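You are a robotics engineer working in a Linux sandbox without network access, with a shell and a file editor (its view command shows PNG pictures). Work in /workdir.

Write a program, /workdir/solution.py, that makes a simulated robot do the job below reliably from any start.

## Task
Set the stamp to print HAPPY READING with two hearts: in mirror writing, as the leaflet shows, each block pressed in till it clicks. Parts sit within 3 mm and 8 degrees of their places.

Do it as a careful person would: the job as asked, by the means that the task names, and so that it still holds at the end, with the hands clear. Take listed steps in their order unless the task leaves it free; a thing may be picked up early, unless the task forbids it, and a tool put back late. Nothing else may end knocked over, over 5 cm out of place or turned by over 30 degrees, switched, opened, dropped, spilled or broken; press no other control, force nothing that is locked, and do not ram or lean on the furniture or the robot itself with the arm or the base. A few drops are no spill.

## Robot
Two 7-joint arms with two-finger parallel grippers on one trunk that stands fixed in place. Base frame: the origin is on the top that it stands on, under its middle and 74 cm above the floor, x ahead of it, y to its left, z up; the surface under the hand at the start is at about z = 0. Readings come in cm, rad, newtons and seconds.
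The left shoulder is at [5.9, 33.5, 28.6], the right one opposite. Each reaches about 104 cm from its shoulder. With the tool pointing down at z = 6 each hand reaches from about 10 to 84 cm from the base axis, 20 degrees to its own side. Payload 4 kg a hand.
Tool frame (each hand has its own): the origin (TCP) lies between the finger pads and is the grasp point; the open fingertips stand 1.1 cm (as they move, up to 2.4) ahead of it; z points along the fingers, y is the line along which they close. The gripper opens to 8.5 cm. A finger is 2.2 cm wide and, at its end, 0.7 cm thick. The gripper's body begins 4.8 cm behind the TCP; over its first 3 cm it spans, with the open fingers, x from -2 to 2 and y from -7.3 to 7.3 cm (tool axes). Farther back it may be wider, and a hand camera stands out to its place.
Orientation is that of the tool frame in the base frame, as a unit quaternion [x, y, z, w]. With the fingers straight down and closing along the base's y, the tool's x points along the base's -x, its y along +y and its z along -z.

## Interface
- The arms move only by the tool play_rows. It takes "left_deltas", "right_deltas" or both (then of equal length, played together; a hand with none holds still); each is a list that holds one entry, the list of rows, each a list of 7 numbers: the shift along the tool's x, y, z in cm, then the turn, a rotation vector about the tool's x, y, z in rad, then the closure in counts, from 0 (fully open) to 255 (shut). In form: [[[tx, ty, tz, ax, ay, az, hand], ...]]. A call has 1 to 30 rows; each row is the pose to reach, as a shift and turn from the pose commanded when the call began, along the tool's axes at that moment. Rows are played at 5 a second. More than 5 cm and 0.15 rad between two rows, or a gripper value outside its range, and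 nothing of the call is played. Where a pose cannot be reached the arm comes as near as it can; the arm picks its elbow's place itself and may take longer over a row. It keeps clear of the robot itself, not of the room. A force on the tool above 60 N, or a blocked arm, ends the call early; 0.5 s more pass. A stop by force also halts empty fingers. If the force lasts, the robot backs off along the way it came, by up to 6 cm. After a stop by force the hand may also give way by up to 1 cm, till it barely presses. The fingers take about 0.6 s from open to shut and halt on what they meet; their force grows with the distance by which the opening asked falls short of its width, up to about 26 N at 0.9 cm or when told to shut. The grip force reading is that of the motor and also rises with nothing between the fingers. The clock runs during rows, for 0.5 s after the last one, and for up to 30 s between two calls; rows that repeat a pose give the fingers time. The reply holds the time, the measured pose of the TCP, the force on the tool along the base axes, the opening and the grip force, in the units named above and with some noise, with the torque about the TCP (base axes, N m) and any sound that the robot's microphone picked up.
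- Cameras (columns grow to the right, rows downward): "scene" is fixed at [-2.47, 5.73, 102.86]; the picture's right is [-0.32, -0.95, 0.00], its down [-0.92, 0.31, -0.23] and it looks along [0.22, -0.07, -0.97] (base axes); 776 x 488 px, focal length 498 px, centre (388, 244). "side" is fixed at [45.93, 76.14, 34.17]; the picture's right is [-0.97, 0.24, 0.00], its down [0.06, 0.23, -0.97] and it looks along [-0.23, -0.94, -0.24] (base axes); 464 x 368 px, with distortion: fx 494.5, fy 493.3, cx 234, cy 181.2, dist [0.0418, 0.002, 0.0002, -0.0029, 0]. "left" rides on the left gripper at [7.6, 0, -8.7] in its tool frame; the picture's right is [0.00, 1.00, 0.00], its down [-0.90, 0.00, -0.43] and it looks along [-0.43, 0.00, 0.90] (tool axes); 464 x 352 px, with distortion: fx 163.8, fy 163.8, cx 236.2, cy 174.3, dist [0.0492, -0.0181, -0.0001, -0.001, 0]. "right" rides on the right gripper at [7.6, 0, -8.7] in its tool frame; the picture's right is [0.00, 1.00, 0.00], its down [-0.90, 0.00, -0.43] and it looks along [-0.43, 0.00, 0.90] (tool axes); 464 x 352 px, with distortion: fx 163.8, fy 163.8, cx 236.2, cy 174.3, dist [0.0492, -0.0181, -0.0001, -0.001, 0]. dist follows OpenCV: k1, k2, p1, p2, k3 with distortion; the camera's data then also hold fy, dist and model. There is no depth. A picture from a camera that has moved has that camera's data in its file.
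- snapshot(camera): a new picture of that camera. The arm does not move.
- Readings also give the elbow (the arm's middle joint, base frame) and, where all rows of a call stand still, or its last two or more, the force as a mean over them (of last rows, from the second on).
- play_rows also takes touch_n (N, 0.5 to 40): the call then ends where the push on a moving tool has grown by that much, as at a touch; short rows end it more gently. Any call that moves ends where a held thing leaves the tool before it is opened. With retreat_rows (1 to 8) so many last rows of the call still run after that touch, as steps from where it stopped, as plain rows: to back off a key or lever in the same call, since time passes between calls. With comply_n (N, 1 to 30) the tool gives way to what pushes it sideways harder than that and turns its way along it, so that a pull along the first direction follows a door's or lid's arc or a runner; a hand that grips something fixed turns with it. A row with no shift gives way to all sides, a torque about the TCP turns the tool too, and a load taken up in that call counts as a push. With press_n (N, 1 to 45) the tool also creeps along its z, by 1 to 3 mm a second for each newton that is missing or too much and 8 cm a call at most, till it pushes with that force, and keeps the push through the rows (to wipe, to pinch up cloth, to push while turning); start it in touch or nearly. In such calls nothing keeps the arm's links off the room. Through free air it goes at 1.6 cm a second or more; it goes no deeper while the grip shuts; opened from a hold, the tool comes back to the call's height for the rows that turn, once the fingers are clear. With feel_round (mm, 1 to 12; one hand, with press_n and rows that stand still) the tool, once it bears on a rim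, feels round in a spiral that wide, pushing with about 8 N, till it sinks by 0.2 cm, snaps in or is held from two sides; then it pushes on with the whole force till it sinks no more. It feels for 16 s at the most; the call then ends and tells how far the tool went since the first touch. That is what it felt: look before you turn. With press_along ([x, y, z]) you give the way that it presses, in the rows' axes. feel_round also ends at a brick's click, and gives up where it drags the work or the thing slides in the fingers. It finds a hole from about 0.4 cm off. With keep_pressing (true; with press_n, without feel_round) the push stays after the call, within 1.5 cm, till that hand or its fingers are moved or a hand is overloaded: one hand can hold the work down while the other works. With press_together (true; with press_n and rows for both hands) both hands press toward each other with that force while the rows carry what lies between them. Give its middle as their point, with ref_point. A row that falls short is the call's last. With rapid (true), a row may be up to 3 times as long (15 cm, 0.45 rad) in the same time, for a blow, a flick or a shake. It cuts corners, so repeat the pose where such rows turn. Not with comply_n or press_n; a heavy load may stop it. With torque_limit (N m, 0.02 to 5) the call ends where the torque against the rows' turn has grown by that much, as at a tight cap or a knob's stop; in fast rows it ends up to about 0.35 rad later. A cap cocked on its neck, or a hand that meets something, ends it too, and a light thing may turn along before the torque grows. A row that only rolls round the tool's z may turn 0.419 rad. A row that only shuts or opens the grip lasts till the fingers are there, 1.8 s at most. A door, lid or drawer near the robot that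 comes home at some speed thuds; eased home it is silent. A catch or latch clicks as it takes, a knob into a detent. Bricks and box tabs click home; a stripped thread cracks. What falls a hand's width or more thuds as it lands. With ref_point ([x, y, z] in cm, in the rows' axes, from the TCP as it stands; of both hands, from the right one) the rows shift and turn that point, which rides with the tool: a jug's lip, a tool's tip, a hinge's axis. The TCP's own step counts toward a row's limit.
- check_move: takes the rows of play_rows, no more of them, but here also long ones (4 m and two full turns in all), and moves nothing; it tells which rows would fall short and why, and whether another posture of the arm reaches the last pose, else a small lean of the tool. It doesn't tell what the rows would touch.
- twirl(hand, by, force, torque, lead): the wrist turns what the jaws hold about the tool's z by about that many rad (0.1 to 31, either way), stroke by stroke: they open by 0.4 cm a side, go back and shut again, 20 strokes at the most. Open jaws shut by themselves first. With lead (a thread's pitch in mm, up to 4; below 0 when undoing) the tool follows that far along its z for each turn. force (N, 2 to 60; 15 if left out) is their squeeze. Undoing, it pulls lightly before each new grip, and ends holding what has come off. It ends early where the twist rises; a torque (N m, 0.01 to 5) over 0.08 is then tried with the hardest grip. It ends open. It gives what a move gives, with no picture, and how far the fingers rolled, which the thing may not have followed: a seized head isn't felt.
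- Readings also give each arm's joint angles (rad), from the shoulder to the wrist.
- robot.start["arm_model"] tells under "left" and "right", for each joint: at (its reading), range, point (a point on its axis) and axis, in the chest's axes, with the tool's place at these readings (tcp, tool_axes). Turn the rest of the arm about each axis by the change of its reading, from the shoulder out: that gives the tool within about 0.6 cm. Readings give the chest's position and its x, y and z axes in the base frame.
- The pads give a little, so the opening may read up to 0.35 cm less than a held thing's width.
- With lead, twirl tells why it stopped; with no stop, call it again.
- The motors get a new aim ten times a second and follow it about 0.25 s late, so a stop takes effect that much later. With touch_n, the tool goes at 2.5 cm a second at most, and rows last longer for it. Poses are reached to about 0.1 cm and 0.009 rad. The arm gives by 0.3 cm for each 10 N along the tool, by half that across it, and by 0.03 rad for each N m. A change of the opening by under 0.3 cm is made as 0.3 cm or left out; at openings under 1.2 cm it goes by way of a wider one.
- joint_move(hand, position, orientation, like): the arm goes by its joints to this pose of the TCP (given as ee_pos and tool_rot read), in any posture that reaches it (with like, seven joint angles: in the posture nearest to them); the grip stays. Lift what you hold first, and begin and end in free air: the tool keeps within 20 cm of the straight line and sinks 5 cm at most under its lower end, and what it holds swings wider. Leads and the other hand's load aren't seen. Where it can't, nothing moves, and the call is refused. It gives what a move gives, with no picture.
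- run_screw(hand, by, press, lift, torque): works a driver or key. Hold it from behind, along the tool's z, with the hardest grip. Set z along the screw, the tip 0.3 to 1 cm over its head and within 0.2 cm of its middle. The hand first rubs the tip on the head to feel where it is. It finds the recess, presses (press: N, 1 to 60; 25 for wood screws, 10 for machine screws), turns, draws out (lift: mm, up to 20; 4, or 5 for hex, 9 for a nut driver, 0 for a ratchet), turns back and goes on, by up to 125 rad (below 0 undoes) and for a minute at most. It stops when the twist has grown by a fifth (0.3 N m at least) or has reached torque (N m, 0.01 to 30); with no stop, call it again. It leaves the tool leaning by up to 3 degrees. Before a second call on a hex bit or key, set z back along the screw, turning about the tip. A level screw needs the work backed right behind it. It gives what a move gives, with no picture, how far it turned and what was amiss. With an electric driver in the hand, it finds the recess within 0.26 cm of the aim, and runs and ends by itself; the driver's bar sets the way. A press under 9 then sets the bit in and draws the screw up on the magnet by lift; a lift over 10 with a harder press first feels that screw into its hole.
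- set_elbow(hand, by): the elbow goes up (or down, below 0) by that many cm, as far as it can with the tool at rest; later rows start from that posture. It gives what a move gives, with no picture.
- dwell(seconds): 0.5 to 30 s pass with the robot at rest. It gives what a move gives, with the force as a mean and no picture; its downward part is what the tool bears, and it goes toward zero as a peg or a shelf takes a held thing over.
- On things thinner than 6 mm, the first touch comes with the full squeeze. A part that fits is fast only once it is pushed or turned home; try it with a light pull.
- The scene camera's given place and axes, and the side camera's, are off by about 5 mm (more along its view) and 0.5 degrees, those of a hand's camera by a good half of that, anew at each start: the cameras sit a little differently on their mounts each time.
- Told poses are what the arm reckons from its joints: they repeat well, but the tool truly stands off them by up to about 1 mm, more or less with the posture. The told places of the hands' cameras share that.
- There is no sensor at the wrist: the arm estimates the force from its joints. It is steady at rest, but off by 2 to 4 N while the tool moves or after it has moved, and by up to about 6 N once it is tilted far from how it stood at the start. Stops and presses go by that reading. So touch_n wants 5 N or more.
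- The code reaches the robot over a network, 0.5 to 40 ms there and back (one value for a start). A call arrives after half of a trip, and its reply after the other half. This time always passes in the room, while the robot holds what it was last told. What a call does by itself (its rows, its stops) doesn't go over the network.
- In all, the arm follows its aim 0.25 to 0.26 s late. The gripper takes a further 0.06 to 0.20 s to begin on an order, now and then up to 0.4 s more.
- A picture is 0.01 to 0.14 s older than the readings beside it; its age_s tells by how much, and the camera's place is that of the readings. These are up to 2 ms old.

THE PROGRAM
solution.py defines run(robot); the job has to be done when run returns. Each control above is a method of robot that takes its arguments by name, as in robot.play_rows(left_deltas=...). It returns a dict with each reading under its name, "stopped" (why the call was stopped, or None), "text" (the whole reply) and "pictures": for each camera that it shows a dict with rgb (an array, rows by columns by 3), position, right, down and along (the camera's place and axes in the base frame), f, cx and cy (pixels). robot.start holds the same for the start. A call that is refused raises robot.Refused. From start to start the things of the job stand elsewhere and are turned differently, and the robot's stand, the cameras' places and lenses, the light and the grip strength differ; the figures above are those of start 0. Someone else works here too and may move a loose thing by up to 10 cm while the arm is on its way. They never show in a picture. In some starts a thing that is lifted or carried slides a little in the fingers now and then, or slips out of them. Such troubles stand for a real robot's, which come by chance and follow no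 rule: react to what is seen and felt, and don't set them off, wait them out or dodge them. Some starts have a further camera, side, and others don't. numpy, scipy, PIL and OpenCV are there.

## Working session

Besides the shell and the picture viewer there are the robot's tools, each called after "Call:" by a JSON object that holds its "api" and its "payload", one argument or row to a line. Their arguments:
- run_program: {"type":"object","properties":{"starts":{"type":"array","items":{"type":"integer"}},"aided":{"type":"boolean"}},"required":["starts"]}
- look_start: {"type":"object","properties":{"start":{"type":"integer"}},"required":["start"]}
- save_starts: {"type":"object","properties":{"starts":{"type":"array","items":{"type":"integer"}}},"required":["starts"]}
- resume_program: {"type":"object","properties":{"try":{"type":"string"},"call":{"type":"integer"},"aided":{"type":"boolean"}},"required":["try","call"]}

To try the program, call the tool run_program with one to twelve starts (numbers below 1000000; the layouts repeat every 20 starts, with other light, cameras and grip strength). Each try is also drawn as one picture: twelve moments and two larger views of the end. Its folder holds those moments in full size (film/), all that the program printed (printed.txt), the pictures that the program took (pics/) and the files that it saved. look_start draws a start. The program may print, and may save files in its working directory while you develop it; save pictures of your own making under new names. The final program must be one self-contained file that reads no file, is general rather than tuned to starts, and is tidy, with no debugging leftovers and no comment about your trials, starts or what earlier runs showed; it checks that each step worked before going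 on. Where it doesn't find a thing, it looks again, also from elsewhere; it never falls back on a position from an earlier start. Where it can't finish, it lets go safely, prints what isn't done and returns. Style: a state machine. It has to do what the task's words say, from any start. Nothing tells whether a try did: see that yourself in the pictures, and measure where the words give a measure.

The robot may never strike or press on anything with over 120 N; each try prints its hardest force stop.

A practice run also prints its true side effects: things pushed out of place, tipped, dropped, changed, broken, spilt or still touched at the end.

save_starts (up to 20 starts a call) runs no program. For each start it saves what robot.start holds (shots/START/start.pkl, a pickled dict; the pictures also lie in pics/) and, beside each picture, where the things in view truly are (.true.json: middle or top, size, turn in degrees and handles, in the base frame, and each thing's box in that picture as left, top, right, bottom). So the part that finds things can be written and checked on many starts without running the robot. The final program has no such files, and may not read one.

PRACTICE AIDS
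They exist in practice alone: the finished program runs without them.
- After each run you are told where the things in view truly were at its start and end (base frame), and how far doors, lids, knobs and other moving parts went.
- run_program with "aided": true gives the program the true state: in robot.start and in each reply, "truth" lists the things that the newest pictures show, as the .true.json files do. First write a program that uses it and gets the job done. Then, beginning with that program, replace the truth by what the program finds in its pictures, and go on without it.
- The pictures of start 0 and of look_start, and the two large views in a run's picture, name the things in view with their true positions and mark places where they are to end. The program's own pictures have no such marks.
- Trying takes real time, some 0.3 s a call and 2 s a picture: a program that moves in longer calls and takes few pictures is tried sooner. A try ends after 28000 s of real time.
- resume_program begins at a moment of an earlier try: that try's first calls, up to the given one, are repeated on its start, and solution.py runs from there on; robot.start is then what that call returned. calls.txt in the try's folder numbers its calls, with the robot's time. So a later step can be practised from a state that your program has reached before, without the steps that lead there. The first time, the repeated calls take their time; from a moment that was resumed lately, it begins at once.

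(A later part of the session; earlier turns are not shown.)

```bash
cd /workdir && cat src/60_hand.py src/70_plan.py
```

```text
# ---------------------------------------------------------------- moving

CLEAR_HEIGHT = 6.0      # above the mount, its blocks and whatever lies about
PARKING = np.array([0, -0.5, 0, 1.5, 0, 0.9, 0])
HOVERING = np.array([0, 0.15, 0, 1.9, 0, 1.1, 0])


class Mishap(Exception):
    """A step did not go as planned."""


class NoWay(Mishap):
    """The hand has not moved, because no free way was found."""


class Collision(Mishap):
    """The arm has run into something."""


class Hand:
    """One arm with its gripper and camera: plans its ways and moves along them."""

    def __init__(self, name, robot, cell):
        self.name, self.robot, self.cell = name, robot, cell
        self.arm = Arm(robot.start["arm_model"][name], np.array(robot.start["chest position"]))
        self.other = None
        cell.footings += self.arm.pedestal
        self.aim = self.pose             # the pose last commanded
        self.opening = FULLY_OPEN        # the opening last commanded
        self.load = None                 # the pose of the held block in the tool's frame
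        self.goal = self.pose            # of the latest travel
        self.failed_goals = []           # those at or on the way to which something went wrong
        self.parking = PARKING + 0.2 * np.sign(self.arm.axes[0, 2] * self.arm.shoulder[1]) * np.eye(7)[0]
        self.parking_spot = self.arm.pose(self.parking)[:3, 3]
        self.camera = inverse(self.pose) @ told_pose(robot.start["pictures"][name])      # in the tool's frame
        self.cast = colour_cast(robot.start["pictures"][name])

    def reading(self, name):
        return np.array(self.cell.readings[f"{self.name}_{name}"], float)

    @property
    def pose(self):
        return frame(self.reading("ee_pos"), Rotation.from_quat(self.reading("tool_rot")).as_matrix())

    @property
    def joints(self):
        return self.reading("joint angles")

    @property
    def push(self):
        return self.reading("ft_force")[2]

    @property
    def width(self):
        return float(self.reading("width"))

    @property
    def parked(self):
        return length(self.reading("ee_pos") - self.parking_spot) < 3

    def load_boxes(self):
        return [] if self.load is None else moved_boxes(self.pose @ self.load, BLOCK_BOXES, 0.3)

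    def view(self, picture):
        fingers = moved_boxes(self.pose, finger_boxes(self.width) + [PALM], 0.05)
        blinds = fingers + self.cell.footings + self.other.arm.boxes(*self.other.joints)
        return View(picture, self.pose @ self.camera, blinds, self.cast)

    def snapshot(self):
        reply = self.robot.snapshot(camera=self.name)
        record(self, reply)  #DBG
        return self.view(self.cell.note(reply)["pictures"][self.name])

    def structure(self):
        """What the whole arm has to stay well clear of; the other arm parks before this one works."""
        other = self.other.arm.boxes(*self.other.joints if self.other.parked else self.other.parking)
        return TRUNK + [BEHIND_TRUNK] + self.cell.surroundings() + other

    def skin(self, opening=None):
        if self.load is None:
            return gripper_skin(round(self.opening if opening is None else opening, 1))
        return np.vstack([gripper_skin(round(self.width, 1)), place(self.load, BLOCK_SKIN)])

    def room(self, poses, skin, things, margin=0.5):
        """The clearance of the gripper at each pose: from the things, and less a margin from the structure."""
        points = place(poses, skin)
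        return np.minimum(gap(points, things, 1.5), gap(points, self.structure() + self.arm.pedestal, 2.5) - margin).min(-1)

    def postures(self, sequences):
        """For each sequence of nearby poses, the best posture at its first and a cost, infinite if there is none."""
        count, steps = sequences.shape[:2]
        twist = np.repeat(TWISTS, count * steps)
        joints, miss = self.arm.solve(np.tile(sequences.reshape(-1, 4, 4), (len(TWISTS), 1, 1)), twist)
        slack, room = self.arm.slack(joints), self.arm.link_gap(joints, self.structure() + [TABLE])
        cost = (np.abs(twist) + 6 * np.maximum(0, 0.25 - slack) + 0.4 * np.maximum(0, 4 - room)
                + 4 * np.maximum(0, 0.55 - joints[:, 3]) + 5 * np.maximum(0, 0.3 - np.abs(joints[:, 5])))
        cost[(miss > 0.3) | (slack < 0.04) | (room < 1) | (joints[:, 3] < 0.3)] = np.inf
        joints = joints.reshape(len(TWISTS), count, steps, 7)
        cost = cost.reshape(len(TWISTS), count, steps).max(2)
        cost[np.ptp(joints, axis=2).max(-1) > 0.9] = np.inf
        for failed in self.failed_goals:
            cost += 4 * ((apart(sequences, failed) < 2) & (np.abs(sequences - failed)[..., :3, :3].max((2, 3)) < 0.15)).any(1)
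        best = cost.argmin(0), np.arange(count)
        return joints[best][:, 0], cost[best]

    def rows(self, poses):
        closure = float(np.clip(255 * (1 - self.opening / FULLY_OPEN), 0, 255))
        return {f"{self.name}_deltas": [[[*map(float, row), closure] for row in difference(self.aim, poses)]]}

    def play(self, poses, pressing=False, **options):
        """Go through the poses. Unless it is pressing, the hand has to arrive."""
        way, leeway = np.concatenate([[self.aim], poses]), 0.45 + 0.01 * apart(self.aim, poses).max()
        for first in range(0, len(poses), 30):
            batch = poses[first:first + 30]
            reply = self.cell.note(self.robot.play_rows(**self.rows(batch), **options))
            self.aim = batch[-1]
            shift, turn = np.split(difference(self.aim, self.pose), 2)
            if reply["stopped"] or not pressing and (length(shift) > leeway or length(turn) > 0.05):
                self.aim = self.pose
                if reply["stopped"] and not pressing and "left the tool" not in reply["stopped"]:
                    self.back_out(way, reply["stopped"])
                raise Mishap(f"the {self.name} hand did not arrive: {reply['stopped'] or 'it fell short'}")

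    def back_out(self, way, reason):
        """After running into something on this way, go some rows back along it."""
        reached = length(difference(self.aim, way) * [1, 1, 1, 30, 30, 30]).argmin()
        self.move(*way[max(0, reached - 4):max(1, reached)][::-1], step=2.0, pressing=True)
        raise Collision(f"the {self.name} arm was stopped: {reason}")

    def move(self, *poses, step=4.5, pressing=False):
        way = [straight(start, end, step) for start, end in zip((self.aim,) + poses, poses)]
        self.play(np.concatenate(way), pressing)

    def resume(self):
        """In free air, take up the measured pose as far as the commanded one has been lost track of."""
        shift, turn = np.split(difference(self.aim, self.pose), 2)
        if length(turn) > 0.015:
            self.aim = self.pose
        elif length(shift) > 0.15:
            self.aim = self.aim @ frame(shift)

    def touch(self, goal, force):
        """Go straight toward the goal till the push grows by this much. Gives how far short it stopped."""
        way = (goal - self.aim)[:3, 3] / (apart(goal, self.aim) + 1e-6)
        reply = self.cell.note(self.robot.play_rows(**self.rows(straight(self.aim, goal, 0.5)), touch_n=force))
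        short = (goal - self.pose)[:3, 3] @ way
        self.aim = shifted(goal, -short * way) if reply["stopped"] else goal
        return short

    def steer(self, goal):
        """A small step to the goal that makes up for what the hand is off its aim."""
        self.play((goal @ inverse(self.pose) @ self.aim)[None])

    def press(self, limit):
        """Push down step by step till it clicks or the push has grown to the limit, then ease off."""
        rest, clicks = self.push, self.cell.clicks
        try:
            for _ in range(16):
                if self.cell.clicks > clicks or self.push - rest > limit:
                    break
                self.move(shifted(self.aim, -0.3 * Z), step=0.16, pressing=True)
                log('  press z %.2f push %.1f' % (self.pose[2, 3], self.push - rest), self.cell.clicks - clicks)  #DBG
        finally:
            self.move(shifted(self.aim, (self.pose[2, 3] - self.aim[2, 3]) * Z), step=0.6, pressing=True)

    def feel_round(self):
        """Bear lightly on a rim and feel round for the hole."""
        self.cell.note(self.robot.play_rows(**self.rows(self.aim[None].repeat(5, 0)), press_n=10, feel_round=3))
        log('  feel', [l for l in self.cell.readings['text'].splitlines() if not l.startswith(('left_', 'right_', 'chest'))])  #DBG
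        self.aim = self.pose

    def set_opening(self, opening):
        self.opening = opening
        self.play(self.aim[None].repeat(2, 0), pressing=True)

    def let_go(self):
        self.load = None
        self.set_opening(min(FULLY_OPEN, max(self.width, BLOCK[0]) + 0.8))

    def lower_load(self):
        """Set the held block down on whatever is below it."""
        self.resume()
        self.touch(shifted(self.aim, -min(14, place(self.pose, self.skin())[:, 2].min()) * Z), 6)
        self.let_go()

    def withdraw(self):
        """Back away from the things: empty fingers along their length, a held block straight up."""
        self.resume()
        depth = CLEAR_HEIGHT - place(self.pose, self.skin())[:, 2].min()
        if depth > 0.2:
            away = Z if self.load is not None else -self.pose[:3, 2]
            self.move(shifted(self.aim, min(depth, 4.5) * away), step=2.0, pressing=True)

    def can_reach(self, *poses):
        return "every row is in reach" in self.robot.check_move(**self.rows(np.array(poses)))["text"]

    def sweep(self, start, end):
        """Postures on the joints' straight way, about a row apart."""
        fine = start + np.linspace(0, 1, 60)[:, None] * (end - start)
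        poses = self.arm.forward(fine)[0]
        steps = difference(poses[:-1], poses[1:])
        rows = np.cumsum(np.r_[0, np.maximum(length(steps[:, :3]) / 4.2, length(steps[:, 3:]) / 0.135) + 1e-6])
        share = np.interp(np.linspace(0, rows[-1], int(rows[-1]) + 2), rows, np.linspace(0, 1, 60))
        return start + share[:, None] * (end - start)

    def exits(self, pose, joints, skin, free):
        """Ever higher poses to which the hand gets from this one, upward or back along its fingers, with the postures."""
        lowest = place(pose, skin)[:, 2].min()
        for rise in np.unique(np.maximum(0, CLEAR_HEIGHT + np.array([0, 4, 10, 18]) - lowest)):
            for away in (Z, pose[:3, 2] / min(pose[2, 2], -0.4)):
                climb = straight(pose, shifted(pose, rise * away), 2.0)
                postures = self.arm.follow(joints, climb)
                if free(climb, postures):
                    yield climb[-1], postures[-1]
                    break

    def wander(self, start, end, skin, free):
        """Postures between which straight ways of the joints are free, found by growing a tree from either end."""
        def joined(*pair):
            postures = self.sweep(*pair)
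            poses = self.arm.forward(postures)[0]
            return place(poses, skin)[..., 2].min() > CLEAR_HEIGHT - 0.5 and free(poses, postures)

        random, trees = np.random.default_rng(len(self.failed_goals)), ([[start]], [[end]])
        for turn in range(500):
            own, others = trees[turn % 2], trees[1 - turn % 2]
            path = own[random.integers(len(own))]
            step = path[-1] + random.normal(0, 0.25, 7) + 0.2 * (HOVERING - path[-1])
            if joined(path[-1], step):
                own.append(path + [step])
                nearest = min(others, key=lambda other: length(other[-1] - step))
                if joined(step, nearest[-1]):
                    return (own[-1] + nearest[::-1])[::-1 if turn % 2 else 1]
        return None

    def ways(self, goal, posture, skin, free):
        """Ways to try, the shortest first: the poses above either end, and the postures to pass."""
        starts, ends = list(self.exits(self.aim, self.joints, skin, free)), list(self.exits(goal, posture, skin, free))
        pairs = sorted(itertools.product(starts, ends), key=lambda pair: pair[0][0][2, 3] + pair[1][0][2, 3])
        for shares, ((first, start), (last, end)) in itertools.product(([], [0.5], [0, 1]), pairs):
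            between = [HOVERING + (start + share * (end - start)) * [1, 0, 0, 0, 0, 0, 1] for share in shares]
            yield first, last, [start, *between, end]
        for (first, start), (last, end) in pairs[len(pairs) // 2:][:1]:
            if stations := self.wander(start, end, skin, free):
                yield first, last, stations

    def route(self, goal, posture, skin, then):
        """The moves that lead through free air to the goal: arrays of poses for rows, or postures for the joints."""
        things, bounds, ends = self.cell.things(), self.structure() + [TABLE], np.array([self.joints, posture])
        least_room = min(0.7, self.room(np.array([self.aim, goal]), skin, things, 0.2).min() - 0.1)
        least_gap = min(0.5, self.arm.link_gap(ends, bounds).min() - 0.3)
        least_slack = min(0.08, self.arm.slack(ends).min() - 0.03)

        def free(poses, postures):
            return (self.arm.slack(postures).min() > least_slack and self.arm.link_gap(postures, bounds).min() > least_gap
                    and self.room(poses, skin, things, 0.0).min() > least_room)

        by_joints = None
        for first, last, stations in self.ways(goal, posture, skin, free):
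            joints = np.vstack([stations[:1]] + [self.sweep(*pair)[1:] for pair in zip(stations, stations[1:])])
            swung = self.arm.forward(joints)[0]
            lowest = place(swung, skin)[..., 2].min(1)
            even = np.linspace(lowest[0], lowest[-1], len(lowest)) if len(stations) == 2 else np.maximum(lowest, CLEAR_HEIGHT)
            corners = np.concatenate([[self.aim, first], shifted(swung, Z * (even - lowest)[:, None])[1:-1], [last, goal]])
            way = np.concatenate([straight(start, end, 4.8, 0.148) for start, end in zip(corners, corners[1:])
                                  if np.abs(difference(start, end)).max() > 1e-6] + [[goal]])
            foreseen = self.arm.follow(self.joints, np.concatenate([way, np.reshape(then, (-1, 4, 4))]))
            as_planned = self.load is not None or np.abs(foreseen[len(way) - 1] - posture)[1:6].max() < 0.9
            if as_planned and np.abs(np.diff(foreseen, axis=0)).max(initial=0) < 0.5 and free(way, foreseen):
                return [np.concatenate([way, [goal]])]
            if by_joints is None and lowest.min() > CLEAR_HEIGHT - 0.7 and free(swung, joints):
                by_joints = [straight(self.aim, first), *stations[1:], np.concatenate([straight(last, goal), [goal]])]
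                if self.load is None:
                    break
        if by_joints is None:
            raise NoWay(f"the {self.name} hand has no free way")
        return by_joints

    def travel(self, goal, posture, opening=None, then=()):
        """Go to the goal through free air, in a posture that also suits the poses to follow."""
        self.resume()
        self.goal = goal
        moves = self.route(goal, posture, self.skin(opening), then)
        self.opening = self.opening if opening is None else opening
        for move in moves:
            (self.swing if move.ndim == 1 else self.play)(move)
        log('  arrived', difference(self.aim, self.pose) * [1, 1, 1, 100, 100, 100])  #DBG
        self.resume()

    def swing(self, posture):
        """Go to a posture by the joints, in short hops; one that is refused is made by rows."""
        hops = int(np.abs((posture - self.joints) * [1, 1, 1, 1, 1, 1, 0.4]).max() / 0.8) + 1
        for joints in np.linspace(self.joints, posture, hops + 1)[1:]:
            pose, way = self.arm.pose(joints), self.arm.forward(self.sweep(self.joints, joints))[0]
            try:
                reply = self.cell.note(self.robot.joint_move(
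                    hand=self.name, position=pose[:3, 3].tolist(), like=joints.tolist(),
                    orientation=Rotation.from_matrix(pose[:3, :3]).as_quat().tolist()))
            except self.robot.Refused:
                log('  hop refused', self.joints, joints)  #DBG
                self.move(*way[1:])
                continue
            self.aim = self.pose if reply["stopped"] else pose
            if reply["stopped"]:
                self.back_out(way, reply["stopped"])

    def effort(self, postures):
        """Roughly the seconds that it takes to get to each posture."""
        return (np.abs(postures - self.joints) * [2.5, 2.5, 1, 2, 1.5, 1.5, 1.4]).max(-1)

    def park(self):
        """Wait folded up on the arm's own side, out of the other's way."""
        if self.parked:
            return
        posture = np.append(self.parking[:6], np.clip(self.joints[6], -1.5, 1.5))
        try:
            self.travel(self.arm.pose(posture), posture)
        except NoWay:
            self.move(shifted(self.aim, 12 * Z), pressing=True)
            self.swing(posture)

    def viewpoints(self, point, height, earlier=()):
        """Poses from which the camera sees the point from about this height, the best first, with costs."""
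        options = list(itertools.product(np.radians(np.arange(0, 360, 30)), np.radians([0, 25, -25, 45]), (7.0, 3.0)))
        yaw, tilt, ahead = np.array(options).T
        rotations = spin(Z, yaw) @ TOOL_DOWN @ spin(Y, tilt)
        poses = frame(point, rotations) @ frame(-np.c_[ahead, 0 * ahead, 0 * ahead + height + CAMERA_SPOT[2]])
        postures, cost = self.postures(poses[:, None])
        cost += 2.5 * np.abs(tilt) + 0.1 * (7 - ahead) + 0.3 * self.effort(postures) + 0.25 * np.maximum(0, 12 - poses[:, 0, 3])
        cost[(self.room(poses, self.skin(FULLY_OPEN), self.cell.things()) < 1.0) | (poses[:, 0, 3] < -8)] = np.inf
        eyes = place(poses, CAMERA_SPOT[None])[:, 0]
        cost[hidden(point, eyes, moved_boxes(np.eye(4), self.cell.footings, -0.3))] = np.inf
        for eye in earlier:
            cost += 4 * np.exp(-(length(eyes - eye) / (0.45 * height)) ** 2)
        return [(cost[k], poses[k], postures[k]) for k in np.argsort(cost) if np.isfinite(cost[k])]


# ---------------------------------------------------------------- choosing a grip and a place

WOOD_MIDDLE = WOOD[0].pose[:3, 3]
APPROACH = 4.5
STEEPEST = np.cos(np.radians(62))

Grip = namedtuple("Grip", "tool axis width opening angle cost")     # the tool's pose in the block's frame
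Plan = namedtuple("Plan", "cost hand grip posture in_seat rest")    # it ends in the seat or else put to rest


def possible_grips():
    """All ways to take a block by two of its wooden sides, the firmest being the cheapest."""
    grips = []
    for quarter, angle, depth, shift in itertools.product(range(4), range(-165, 181, 15), (-0.1, 0.25, 0.6),
                                                          (0, 0.25, -0.25, 0.6, -0.6, 1.2, -1.2)):
        rotation = spin(Z, quarter * np.pi / 2) @ TOOL_DOWN @ spin(Y, np.radians(angle))
        axis, width = (X, BLOCK[0]) if quarter % 2 else (Y, BLOCK[1])
        side = grid(steps(1.0, 0.1), steps(0.6, 0.1)).reshape(-1, 2) @ [np.cross(axis, Z), Z] @ rotation
        area = 0.01 * ((np.abs(side[:, 0] - shift) < 1.1) & (side[:, 2] < depth)).sum()
        if area > 0.6:
            tool = frame(WOOD_MIDDLE, rotation) @ frame((shift, 0, depth - fingertip(width)))
            cost = 2.5 / area + 0.6 * abs(shift)
            grips += [Grip(tool, axis, width, width + 1.9, angle, cost), Grip(tool, axis, width, width + 0.8, angle, cost + 1)]
    return grips


GRIPS = possible_grips()
SETTING_GRIPS = [grip for grip in GRIPS if grip.angle == 0 and grip.axis is Y]


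def rough_grips(block, mount):
    """Grips that take no heed of how the block is turned; it may turn as the fingers shut."""
    turns = [inverse(block.pose) @ level(*block.pose[:3, 3], yaw_of(mount) + yaw) for yaw in np.radians([0, 30, 60])]
    return [grip._replace(tool=turn @ grip.tool, axis=None, opening=4.8)
            for turn in turns for grip in GRIPS if grip.opening > grip.width + 1]


def backed_off(poses):
    return poses @ frame(-APPROACH * Z)


def clearance(hand, poses, grip, things, opening):
    """The least room around the fingers while they come, shut or open, and go, at each pose."""
    tries = ((poses, grip.width), (poses, opening), (poses @ frame(-1.5 * Z), opening), (backed_off(poses), opening))
    return np.min([hand.room(pose, gripper_skin(round(width, 1)), things) for pose, width in tries], 0)


def from_above(tools):
    """Whether the fingers point down steeply enough, and close about level."""
    return (-tools[..., 2, 2] > STEEPEST) & (np.abs(tools[..., 2, 1]) < 0.5)


def workable_grips(hand, block, grips):
    """Those of the grips by which this hand can take the block where it lies, with their costs and postures."""
    tools = block.pose @ [grip.tool for grip in grips]
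    things = [box for box in hand.cell.things(block) if gap(block.pose[None, :3, 3], [box], 20)[0] < 18]
    kinds = {}
    for k in np.flatnonzero(from_above(tools)):
        kinds.setdefault((*tools[k, :3, :3].round(3).ravel(), grips[k].opening), []).append(k)
    options = []
    for members in kinds.values():
        poses, grip = tools[members], grips[members[0]]
        postures, reach = hand.postures(np.array([[backed_off(poses[0]), poses[0], shifted(poses[0], APPROACH * Z)]]))
        if np.isfinite(reach[0]):
            room = clearance(hand, poses, grip, things, grip.opening)
            cost = reach[0] + 0.25 * hand.effort(postures[0]) + 3 * (1 + poses[0, 2, 2]) + 5 * np.maximum(0, 0.5 - room)
            options += [(cost[n] + grips[k].cost, grips[k], postures[0]) for n, k in enumerate(members) if room[n] > 0.17]
    return sorted(options, key=lambda option: option[0])


def hover_above(tool):
    return shifted(tool, (CLEAR_HEIGHT - MOUNT_TOP + PEG[2]) * Z)


def plan_setting(hand, block, slot):
    """The best way for this hand to take an upright block straight to its socket."""
    cell, plans = hand.cell, []
    options = workable_grips(hand, block, SETTING_GRIPS)
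    for turn in (0, np.pi)[:1 + (block.label in REVERSIBLE)] if options else ():
        in_seat = level(0, 0, 0, turn)
        tools = np.array([cell.seat(slot) @ in_seat @ grip.tool for _, grip, _ in options])
        postures, reach = hand.postures(np.stack([hover_above(tools), tools], 1))
        for (cost, grip, posture), tool, goal_posture, goal_cost in zip(options, tools, postures, reach):
            cost += goal_cost + 0.2 * np.abs(goal_posture - posture).max()
            if cost < min((plan.cost for plan in plans), default=np.inf):
                room = clearance(hand, tool[None], grip, cell.things(block), grip.width + 0.8)[0]
                if room > 0.05:
                    plans.append(Plan(cost + 6 * max(0, 0.3 - room), hand, grip, posture, in_seat, None))
    return min(plans, key=lambda plan: plan.cost, default=None)


def free_spots(cell, block, count=5):
    """Some places on the mat with much room around them, within easy reach of both arms."""
    spots = place(cell.mat, grid(steps(28, 2), np.arange(-12, 8, 2.0), [0]).reshape(-1, 3))
    room = gap(spots + Z, cell.things(block)[2:], 9.0)
    worth = room - 0.12 * np.abs(spots[:, 1]) + 0.3 * gap(spots, cell.footings, 25.0) - 100 * (room < 3.5)
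    chosen = []
    for _ in range(count):
        chosen.append(spots[worth.argmax()])
        worth -= 20 * (length(spots - chosen[-1]) < 9)
    return np.array(chosen)


def retaking(hand, poses, things):
    """For a block put down in each of these poses, the cost of the next grip, which turns it further or sets it."""
    angle, costs = (135, 45, 0)[round(poses[0, 2, 2]) + 1], []
    for grip in sorted((grip for grip in GRIPS if abs(grip.angle) == angle), key=lambda grip: grip.cost)[:8]:
        tools = poses @ grip.tool
        for taker in (hand, hand.other) if from_above(tools[0]) else ():
            room = taker.room(tools, gripper_skin(round(grip.opening, 1)), things)
            costs.append(taker.postures(np.stack([backed_off(tools), tools], 1))[1] + 20 * (room < 0.5))
    return np.min(costs + [np.full(len(poses), 20)], 0)


def plan_putting(hand, grip, rotation, spots, posture, block=None):
    """The cost, the block's pose and the arm's posture for the best way to put a block down turned like this."""
    yaws = spin(Z, np.radians(np.arange(0, 360, 30)))
    goals = np.concatenate([resting(yaws @ rotation, spot) for spot in spots])
    tools, things = goals @ grip.tool, hand.cell.things(block)
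    postures, cost = hand.postures(np.stack([shifted(tools, APPROACH * Z), tools, backed_off(tools)], 1))
    room = np.minimum(clearance(hand, tools, grip, things[2:], grip.width + 0.8),
                      gap(place(goals, BLOCK_SKIN), things[2:]).min(1))
    cost += 0.4 * np.abs(postures - posture).max(1) + 2 * np.maximum(0, 1.5 - room) + np.repeat(range(len(spots)), len(yaws)) / 4
    cost[room < 0.6] = np.inf
    if np.isfinite(cost).any():
        cost[np.isfinite(cost)] += retaking(hand, goals[np.isfinite(cost)], things[2:])
    return cost.min(), goals[cost.argmin()], postures[cost.argmin()]


def rest_options(block, grip):
    """How the block can be put down from this grip: its rotation, and a cost that grows the less upright it is."""
    for rotation in block.pose[None, :3, :3] if grip.axis is None else spin(grip.axis, np.arange(4) * np.pi / 2):
        tool = resting(rotation, np.zeros(3)) @ grip.tool
        if from_above(tool) and place(tool, gripper_skin(round(grip.width, 1)))[:, 2].min() > 0.15:
            yield rotation, 12 * (1 - rotation[2, 2]) + 3 * (1 + tool[2, 2])


def plan_staging(hand, block, grips):
    """The best way for this hand to move a block to a free place, as near to upright as it can."""
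    moves, spots = [], free_spots(hand.cell, block)
    for cost, grip, posture in workable_grips(hand, block, grips):
        moves += [(cost + rest_cost, grip, posture, rotation) for rotation, rest_cost in rest_options(block, grip)]
    tried, plans = set(), []
    for cost, grip, posture, rotation in sorted(moves, key=lambda move: move[0]):
        kind = tuple((rotation @ grip.tool[:3, :3]).round(2).ravel())
        if kind not in tried and len(plans) < 3:
            tried.add(kind)
            goal_cost = plan_putting(hand, grip, rotation, spots, posture, block)[0]
            if np.isfinite(goal_cost):
                plans.append(Plan(cost + goal_cost + 10, hand, grip, posture, None, rotation))
    return min(plans, key=lambda plan: plan.cost, default=None)
```

```bash
cd /workdir && cat src/42_faces.py src/43_mount.py src/44_wood.py
```

```text
# ---------------------------------------------------------------- the blocks' faces

BOWL = [(56, -73), (56, 74), (-12, 75), (-44, 61), (-57, 32), (-44, 3), (-16, -11), (56, -12)]
LOBE = [(0, -49), (62, 10), (70, 35), (58, 56), (35, 61), (15, 48), (0, 30)]
GLYPHS = {      # the mirrored strokes, in tenths of a mm
    "*": [LOBE + [(-x, y) for x, y in LOBE[::-1]]],
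    "A": [[(-56, -73), (0, 72), (56, -73)], [(-38, -29), (38, -29)]],
    "D": [[(56, -74), (56, 74), (10, 74), (-29, 59), (-53, 22), (-53, -22), (-29, -59), (10, -74), (56, -74)]],
    "E": [[(-45, 74), (56, 74), (56, -74), (-45, -74)], [(-24, 0), (56, 0)]],
    "G": [[(-39, 60), (-7, 75), (26, 65), (51, 33), (56, -9), (40, -49), (9, -71), (-24, -67), (-51, -41),
           (-52, -8), (-9, -8)]],
    "H": [[(-57, 73), (-57, -73)], [(57, 73), (57, -73)], [(-57, 0), (57, 0)]],
    "I": [[(-26, 74), (26, 74)], [(-26, -74), (26, -74)], [(0, 74), (0, -74)]],
    "N": [[(-57, 73), (-56, -72), (56, 72), (57, -73)]],
    "P": [BOWL],
    "R": [BOWL, [(-2, -11), (-56, -72)]],
    "Y": [[(-56, 73), (0, 0), (56, 73)], [(0, 0), (0, -73)]],
}
REVERSIBLE = "HIN"      # these look the same after half a turn
GLYPH_HEIGHT = 1.19
GLYPH = GLYPH_HEIGHT * Z[None]
FACE = grid(steps(0.9, 0.1), steps(1.0, 0.1), [GLYPH_HEIGHT]).reshape(-1, 3)
GROUND_STEP = 1 / 6
DISC = np.array([cell for cell in itertools.product(range(-6, 7), repeat=2) if length(cell) < 6.2])
DISC_YAWS = np.radians(np.arange(0, 360, 10))

Reading = namedtuple("Reading", "match label pose")


def draw_glyph(label):
    canvas = np.zeros((301, 301), np.uint8)
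    strokes = [np.int32(stroke) + 150 for stroke in GLYPHS[label]]
    cv2.polylines(canvas, strokes, False, 255, 27)
    if label == "*":
        cv2.fillPoly(canvas, strokes, 255)
    return cv2.GaussianBlur(np.float32(canvas) / 255, (0, 0), 7)


def standardised(values):
    values = values - values.mean(-1, keepdims=True)
    return values / (length(values)[..., None] + 1e-6)


DRAWINGS = {label: draw_glyph(label) for label in GLYPHS}
INK = {label: lookup(drawing, FACE[:, :2] * 100 + 150) for label, drawing in DRAWINGS.items()}
DISC_PATTERNS = np.vstack([standardised(-lookup(drawing, DISC @ spin(Z, DISC_YAWS)[:, :2, :2] * GROUND_STEP * 100 + 150))
                           for drawing in DRAWINGS.values()])


def refine(misfit, pose, spread, rounds=5):
    """The pose with the least misfit, its shifts and turns each likely within the spread."""
    free = np.flatnonzero(spread)
    probes = 0.04 * np.vstack([np.zeros(6), np.eye(6)[free], -np.eye(6)[free]])
    trust, change = 1 / np.array(spread, float)[free] ** 2, np.zeros(6)
    for _ in range(rounds):
        values = misfit(nudged(pose, change + probes))
        rates = np.subtract(*np.split(values[1:], 2)) / 0.08
        change[free] -= np.linalg.solve(rates @ rates.T + np.diag(trust), rates @ values[0] + trust * change[free])
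    return nudged(pose, change)


def ink_by_darkness(view, label):
    return -view.green


def ink_by_colour(view, label):
    """Noisier than darkness, but not misled by shadows."""
    return view.log @ np.float32([1, -1, 0] if label == "*" else [-0.5, -0.5, 1])


def fit_face(views, guess, label, spread, ink=ink_by_darkness):
    """Fit the glyph to the pictures; the match is the worst of them, 1 at best."""
    parts, images = [view.shows(place(guess, FACE)) for view in views], [ink(view, label) for view in views]
    if min(part.mean() for part in parts) < 0.7:
        return Reading(0.0, label, guess)

    def misfits(poses):
        return [standardised(view.sample(image, place(poses, FACE[part]))) - standardised(INK[label][part])
                for view, image, part in zip(views, images, parts)]

    pose = refine(lambda poses: 40 * np.hstack(misfits(poses)), guess, spread)
    match = 1 - max(length(misfit) for misfit in misfits(pose)) ** 2 / 2
    return Reading(match * has_face_colours(views[-1], pose, label, parts[-1]), label, pose)


def match_face(views, guess, label, spread):
    """Fit a glyph that is known, whatever shadows lie on it."""
    reading = fit_face(views, guess, label, spread)
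    if reading.match > 0.92:
        return reading
    return max(reading, fit_face(views, guess, label, spread, ink_by_colour), key=lambda fit: fit.match)


def has_face_colours(view, pose, label, part):
    colours, share = view.sample(view.log, place(pose, FACE[part])), INK[label][part]
    plate, ink = colours[share < 0.2], colours[share > 0.7]
    warmth = plate[:, 0] - plate[:, 2]
    red, green, blue = np.median(ink, 0) - np.median(plate, 0)
    if not -0.3 < np.median(warmth) < 0.55 or np.ptp(np.percentile(warmth, [15, 85])) > 0.45:
        return False
    return green < -0.5 and red > green + 0.5 if label == "*" else green < -0.25 and red < min(green, blue) + 0.15


def shows_face(view, pose, boxes):
    """Whether the face of an upright block would show whole, and from near and high enough to be read."""
    sight = view.eye - pose[:3, 3]
    return view.shows(place(pose, FACE), boxes).all() and length(sight) < min(24, 1.5 * sight[2])


def ground_below(view, height):
    """A fine level grid over what the camera sees sharply enough."""
    reach = min(30, 1.4 * (view.eye[2] - height))
    return view.eye * [1, 1, 0] + grid(*[steps(reach, GROUND_STEP)] * 2, [height])[:, :, 0]


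def peaks(image, least):
    """The places of the peaks in an image of the ground, the highest first."""
    places = np.argwhere((image >= cv2.dilate(image, np.ones((15, 15)))) & (image > least))
    return places[np.argsort(-image[tuple(places.T)])]


def find_faces(view, ground, searched):
    """The glyphs that face up at about the ground's height, within its searched part."""
    green = view.sample(view.green, ground)
    closed = cv2.morphologyEx(green, cv2.MORPH_CLOSE, cv2.getStructuringElement(cv2.MORPH_ELLIPSE, (11, 11)))
    places = np.argwhere(searched & (cv2.blur(1 - green / (closed + 1), (9, 9)) > 0.08))
    padded = np.pad(green, 6, "edge")

    def matches(places):
        patches = padded[places[:, :1] + DISC[:, 0] + 6, places[:, 1:] + DISC[:, 1] + 6]
        return (standardised(patches) @ DISC_PATTERNS.T).reshape(len(places), len(GLYPHS), len(DISC_YAWS))

    best = np.zeros_like(green)
    for part in np.array_split(places, len(places) // 5000 + 1):
        best[tuple(part.T)] = matches(part).max((1, 2))
    readings = []
    for peak in peaks(best, 0.65):
        nearby = np.clip(peak + grid(*[np.arange(-2, 3)] * 2).reshape(-1, 2), 0, len(green) - 1)
        scores, fits = matches(nearby).swapaxes(0, 1), []
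        for label, score in zip(GLYPHS, scores):
            if score.max() > scores.max() - 0.12:
                spot, turn = np.unravel_index(score.argmax(), score.shape)
                guess = level(*ground[tuple(nearby[spot])] - GLYPH_HEIGHT * Z, DISC_YAWS[turn])
                fits.append(fit_face([view], guess, label, [0.3, 0.3, 0, 0, 0, 0.2]))
        readings.append(max(fits, key=lambda fit: fit.match))
    return [reading for reading in readings if reading.match > 0.8]


# ---------------------------------------------------------------- the mount

Edges = namedtuple("Edges", "points normals")
Marks = namedtuple("Marks", "points pixels normals weights")    # points of the mount, and where a picture shows them


def outline(middle, size, spacing):
    """Points along the sides of a level rectangle, clear of its corners, with their normals."""
    points, normals = [], []
    for (axis, across), side in itertools.product(((0, 1), (1, 0)), (1, -1)):
        for along in steps(size[across] / 2 - 0.3 - spacing / 2, spacing):
            normals.append(side * np.eye(3)[axis])
            points.append(middle + normals[-1] * size[axis] / 2 + np.eye(3)[across] * along)
    return np.array([points, normals])


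MOUNT_EDGES = Edges(*np.hstack([outline(0, MOUNT, 0.4)]
                               + [outline(socket, SOCKET, 0.3) * [[[1]], [[-1]]] for socket in SOCKETS]))


def edge_marks(view, mount, reach, boxes):
    """Where the picture shows the sockets and the silhouette of a mount that lies near this pose."""
    offsets, (points, normals) = steps(reach, 0.03), MOUNT_EDGES
    outer = (np.abs(points) > MOUNT / 2 - 0.01).any(1)
    wall_shows = outer & (((place(inverse(mount), view.eye[None]) - points) * normals).sum(1) > 0)
    points = points - wall_shows[:, None] * MOUNT[2] * Z
    shown = view.shows(place(mount, points + normals * np.r_[-0.2, 0.2][:, None, None]), boxes).all(0)
    points, normals, trust = points[shown], normals[shown], np.where(wall_shows[shown], 0.25, 1)
    lines = place(mount, points[:, None] + normals[:, None] * offsets[:, None])
    across = 0.1 * normals[:, None] @ mount[:3, :3].T
    contrast = length(view.sample(view.rgb, lines + across) - view.sample(view.rgb, lines - across))
    peak = (contrast * (1 - 0.5 * (offsets / reach) ** 2)).argmax(1)
    strength = contrast[np.arange(len(peak)), peak]
    weights = np.maximum(contrast - 0.6 * strength[:, None], 1e-9) * (np.abs(offsets - offsets[peak, None]) < 0.2)
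    found = place(mount, points + normals * (weights @ offsets / weights.sum(1))[:, None])
    pixels = view.pixels(found)
    along = view.pixels(found + 0.1 * np.cross(Z, normals) @ mount[:3, :3].T) - pixels
    return Marks(points, pixels, along[:, ::-1] * [1, -1] / length(along)[:, None],
                 trust * (strength > 0.12 * length(view.sample(view.rgb, found))))


def glyph_marks(view, mount, slots, boxes):
    """Where the picture shows the glyphs that are set in these sockets; each counts as several marks."""
    for slot in slots:
        seat = mount @ SEATS[slot]
        if shows_face(view, seat, boxes):
            reading = match_face([view], seat, TEXT[slot], [0.2, 0.2, 0, 0, 0, 0.05])
            yield from 3 * [Marks(place(SEATS[slot], GLYPH), view.pixels(place(reading.pose, GLYPH)), normal[None],
                                  [reading.match > 0.8]) for normal in np.eye(2)]


def mark_misses(view, marks, mount, camera=None):
    """By how many pixels each mark is off its place, times its weight; one that was not found has none."""
    return ((view.pixels(place(mount, marks.points), camera) - marks.pixels) * marks.normals).sum(1) * marks.weights


def robust_fit(misses, spread, start=0.0):
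    """The changes, each likely within its spread, that leave the least misses in pixels."""
    spread = np.array(spread)
    return least_squares(lambda change: np.r_[np.arcsinh(misses(change) / 0.25), 2 * change / spread],
                         start + 0 * spread, x_scale=np.minimum(spread, 0.1), ftol=1e-4).x


def fit_mount(view, guess, slots, boxes, doubt):
    """The mount's pose by its edges and by the glyphs in these sockets, and the marks for them."""
    spread, change = doubt * np.array([0.4, 0.4, 0.08, 0.003, 0.003, 0.05]), np.zeros(6)
    for reach in (0.45, 0.3, 0.3):
        mount = nudged(guess, change)
        parts = [edge_marks(view, mount, reach, [*boxes, *seated_boxes(mount, slots, 0.1)]),
                 *glyph_marks(view, mount, slots, boxes)]
        marks = Marks(*map(np.concatenate, zip(*parts)))
        change = robust_fit(lambda change: mark_misses(view, marks, nudged(guess, change)), spread, change)
    return nudged(guess, change), marks


def bears_out(view, marks, mount, moved):
    """Whether the marks agree with this pose. The sockets repeat, so a moved mount must show an end or glyphs."""
    agreeing = (marks.weights > 0) & (np.abs(mark_misses(view, marks, mount)) < 0.7)
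    x, _, z = marks.points.T
    telling = [x > MOUNT[0] / 2 - 0.01, x < 0.01 - MOUNT[0] / 2, z > 0]
    verdicts = [agreeing[part].mean() > 0.4 for part in telling if part.sum() > 10]
    in_step = verdicts and all(verdicts) if moved else any(verdicts) or not verdicts
    return in_step and agreeing.sum() > max(45, 0.65 * len(agreeing))


def calibrate(views, marks, mount):
    """The camera's correction and the mount's pose that explain several views of the mount together."""
    def misses(change):
        pose, correction = nudged(mount, change[:6]), nudged(np.eye(4), change[6:])
        return np.concatenate([mark_misses(view, found, pose, view.pose @ correction)[found.weights > 0]
                               for view, found in zip(views, marks)])

    change = robust_fit(misses, [5, 5, 0.08, 0.003, 0.003, 1, 0.4, 0.4, 0.7, 0.006, 0.006, 0.006])
    return nudged(np.eye(4), change[6:]), nudged(mount, change[:6]), np.median(np.abs(misses(change)))


def search_mount(view, guess, boxes):
    """The pose near the guess at which the mount's edges show the most contrast."""
    changes = grid(steps(1.5, 0.25), steps(1.5, 0.25), [0], [0], [0], steps(0.09, 0.03)).reshape(-1, 6)
    poses = nudged(guess, changes)
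    points, normals = (part[view.shows(place(guess, MOUNT_EDGES.points), boxes)][::2] for part in MOUNT_EDGES)
    top, void = (view.sample(view.log[..., 0], place(poses, points + side * normals)) for side in (-0.2, 0.2))
    return poses[np.clip(top - void, -0.3, 0.3).sum(1).argmax()]


# ---------------------------------------------------------------- the blocks' wooden bodies

WOOD = [span_box((-1.05, -1.15, -0.45), (1.05, 1.15, 0.85)), span_box((-0.65, -0.8, -1.25), (0.65, 0.8, 0))]
PLATE = span_box((-1.03, -1.13, 0.85), (1.03, 1.13, 1.1))
RESTS = np.array([np.eye(3), spin(X, np.pi), spin(X, np.pi / 2), spin(Y, np.pi / 2), spin(X, 1.1), spin(Y, 1.05)])
WINDOW = np.array([cell for cell in grid(*[steps(2.8, 0.13)] * 2, [0]).reshape(-1, 3) if length(cell) < 2.8])


def resting(rotations, spot):
    """Blocks turned like this that rest on the level of the spot, their middles above it."""
    lowest = (BLOCK_CORNERS @ rotations.swapaxes(-1, -2))[..., 2].min(-1)
    return frame(spot - lowest[..., None] * Z, rotations)


def wood_tone(view, points):
    """The blocks' wood is warmer than the table and the mat, and yellower than the mount and the red ink."""
    red, green, blue = np.moveaxis(view.sample(view.log, points), -1, 0)
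    return np.maximum(0.15, np.minimum(red - blue, 2.5 * (green - blue - 1.5 * (red - green)) + 0.72))


def find_wood(view, ground, searched):
    """Points of the ground through which the camera sees a patch of wood as large as a block."""
    def opened(image, size):
        return cv2.morphologyEx(image, cv2.MORPH_OPEN, cv2.getStructuringElement(cv2.MORPH_ELLIPSE, (size, size)))

    tone = cv2.blur(wood_tone(view, ground), (3, 3))
    wood = opened(np.float32(ramp(tone - opened(tone, 31), 0.1, 0.3) * searched), 7)
    return ground[tuple(peaks(cv2.GaussianBlur(wood, (0, 0), 4), 0.3).T)]


def cover(poses, box, eye, rays):
    """How much of each line of sight this part of a block covers, for many poses."""
    poses = poses @ box.pose
    origin, rays = (eye - poses[..., None, :3, 3]) @ poses[..., :3, :3], rays @ poses[..., :3, :3]
    x, y, z = box.half
    widths = np.abs(rays) @ [[0, z, y], [z, 0, x], [y, x, 0]]
    outside = ((np.abs(np.cross(origin, rays)) - widths) / np.sqrt(1.0001 - rays ** 2)).max(-1)
    return ramp(outside, 0.14, -0.14)


class Silhouette:
    """The wood that one picture shows around a point, where it is clear of other things."""

    def __init__(self, view, point, clear):
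        facing = Rotation.align_vectors([view.eye - point], [Z])[0].as_matrix()
        points, radius = point + WINDOW @ facing.T, length(WINDOW)
        tone, shown = wood_tone(view, points), clear(view, points)
        ground, wood = np.median(tone[radius > 2]), np.percentile(tone[radius < 1.3], 70)
        contrast = np.clip(wood - ground, 0.2, 0.35)
        self.wood = ramp(tone, ground + 0.2 * contrast, ground + 0.8 * contrast)[shown]
        self.eye, self.points = view.eye, points[shown]
        self.rays = (self.points - view.eye) / length(self.points - view.eye)[:, None]

    def expected(self, poses):
        wood = np.maximum(*(cover(poses, box, self.eye, self.rays) for box in WOOD))
        face_first = ((self.eye - poses[..., :3, 3]) * poses[..., :3, 2]).sum(-1) > 0.85
        return np.maximum(0, wood - face_first[..., None] * cover(poses, PLATE, self.eye, self.rays))

    def centred(self, poses):
        """The poses, shifted on the level so that their wood is centred on the wood seen."""
        seen, expected = (share @ self.points / (share.sum(-1, keepdims=True) + 1e-6)
                          for share in (self.wood, self.expected(poses)))
        sight = self.rays.mean(0)
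        return shifted(poses, seen - expected - (seen - expected)[:, 2:] * sight / sight[2])


def fit_body(views, spot, clear):
    """The pose of a block that rests near the spot, by its silhouettes."""
    silhouettes = [Silhouette(view, spot + 1.2 * Z, clear) for view in views]
    amount = sum((silhouette.wood ** 2).sum() for silhouette in silhouettes) + 1e-6

    def misfit(poses):
        return np.concatenate([each.expected(poses) - each.wood for each in silhouettes], -1)

    def reading(pose):
        sunk = max(0, spot[2] - 0.1 - place(pose, BLOCK_CORNERS)[:, 2].min())
        return Reading(1 - length(misfit(pose)) ** 2 / amount - 0.3 * sunk, None, pose)

    fits = []
    for rest in RESTS:
        poses = resting(spin(Z, np.radians(np.arange(0, 360, 18))) @ rest, spot)
        poses = np.mean([each.centred(poses) for each in silhouettes], 0)
        misses = length(misfit(poses))
        dips = np.flatnonzero((misses <= np.roll(misses, 1)) & (misses <= np.roll(misses, -1)))
        fits += [reading(refine(misfit, poses[k], [1, 1, 0, 0, 0, 1], 4)) for k in sorted(dips, key=misses.item)[:3]]
    fits.sort(key=lambda fit: -fit.match)
    if fits[0].match > 0.9:
        return fits[0]
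    leaning = [reading(refine(misfit, fit.pose, [1, 1, 0.5, 0.5, 0.5, 1], 8)) for fit in fits[:10]]
    return max(fits[:1] + leaning, key=lambda fit: fit.match + 0.04 * (fit is fits[0]))


def body_match(view, pose, clear):
    """How well a picture bears out a block's pose: by its wood, or by any glyph on its face if that shows."""
    silhouette, sight = Silhouette(view, pose[:3, 3], clear), view.eye - pose[:3, 3]
    expected, wood = silhouette.expected(pose), silhouette.wood
    matches = [2 * expected @ wood / (expected @ expected + wood @ wood + 1e-6)]
    if sight @ pose[:3, 2] > 0.7 * length(sight):
        guesses = pose @ frame((0, 0, 0), spin(Z, np.arange(4) * np.pi / 2))
        matches += [fit_face([view], guess, label, [0.1, 0.1, 0.1, 0, 0, 0]).match for guess in guesses for label in GLYPHS]
    return max(matches)
```

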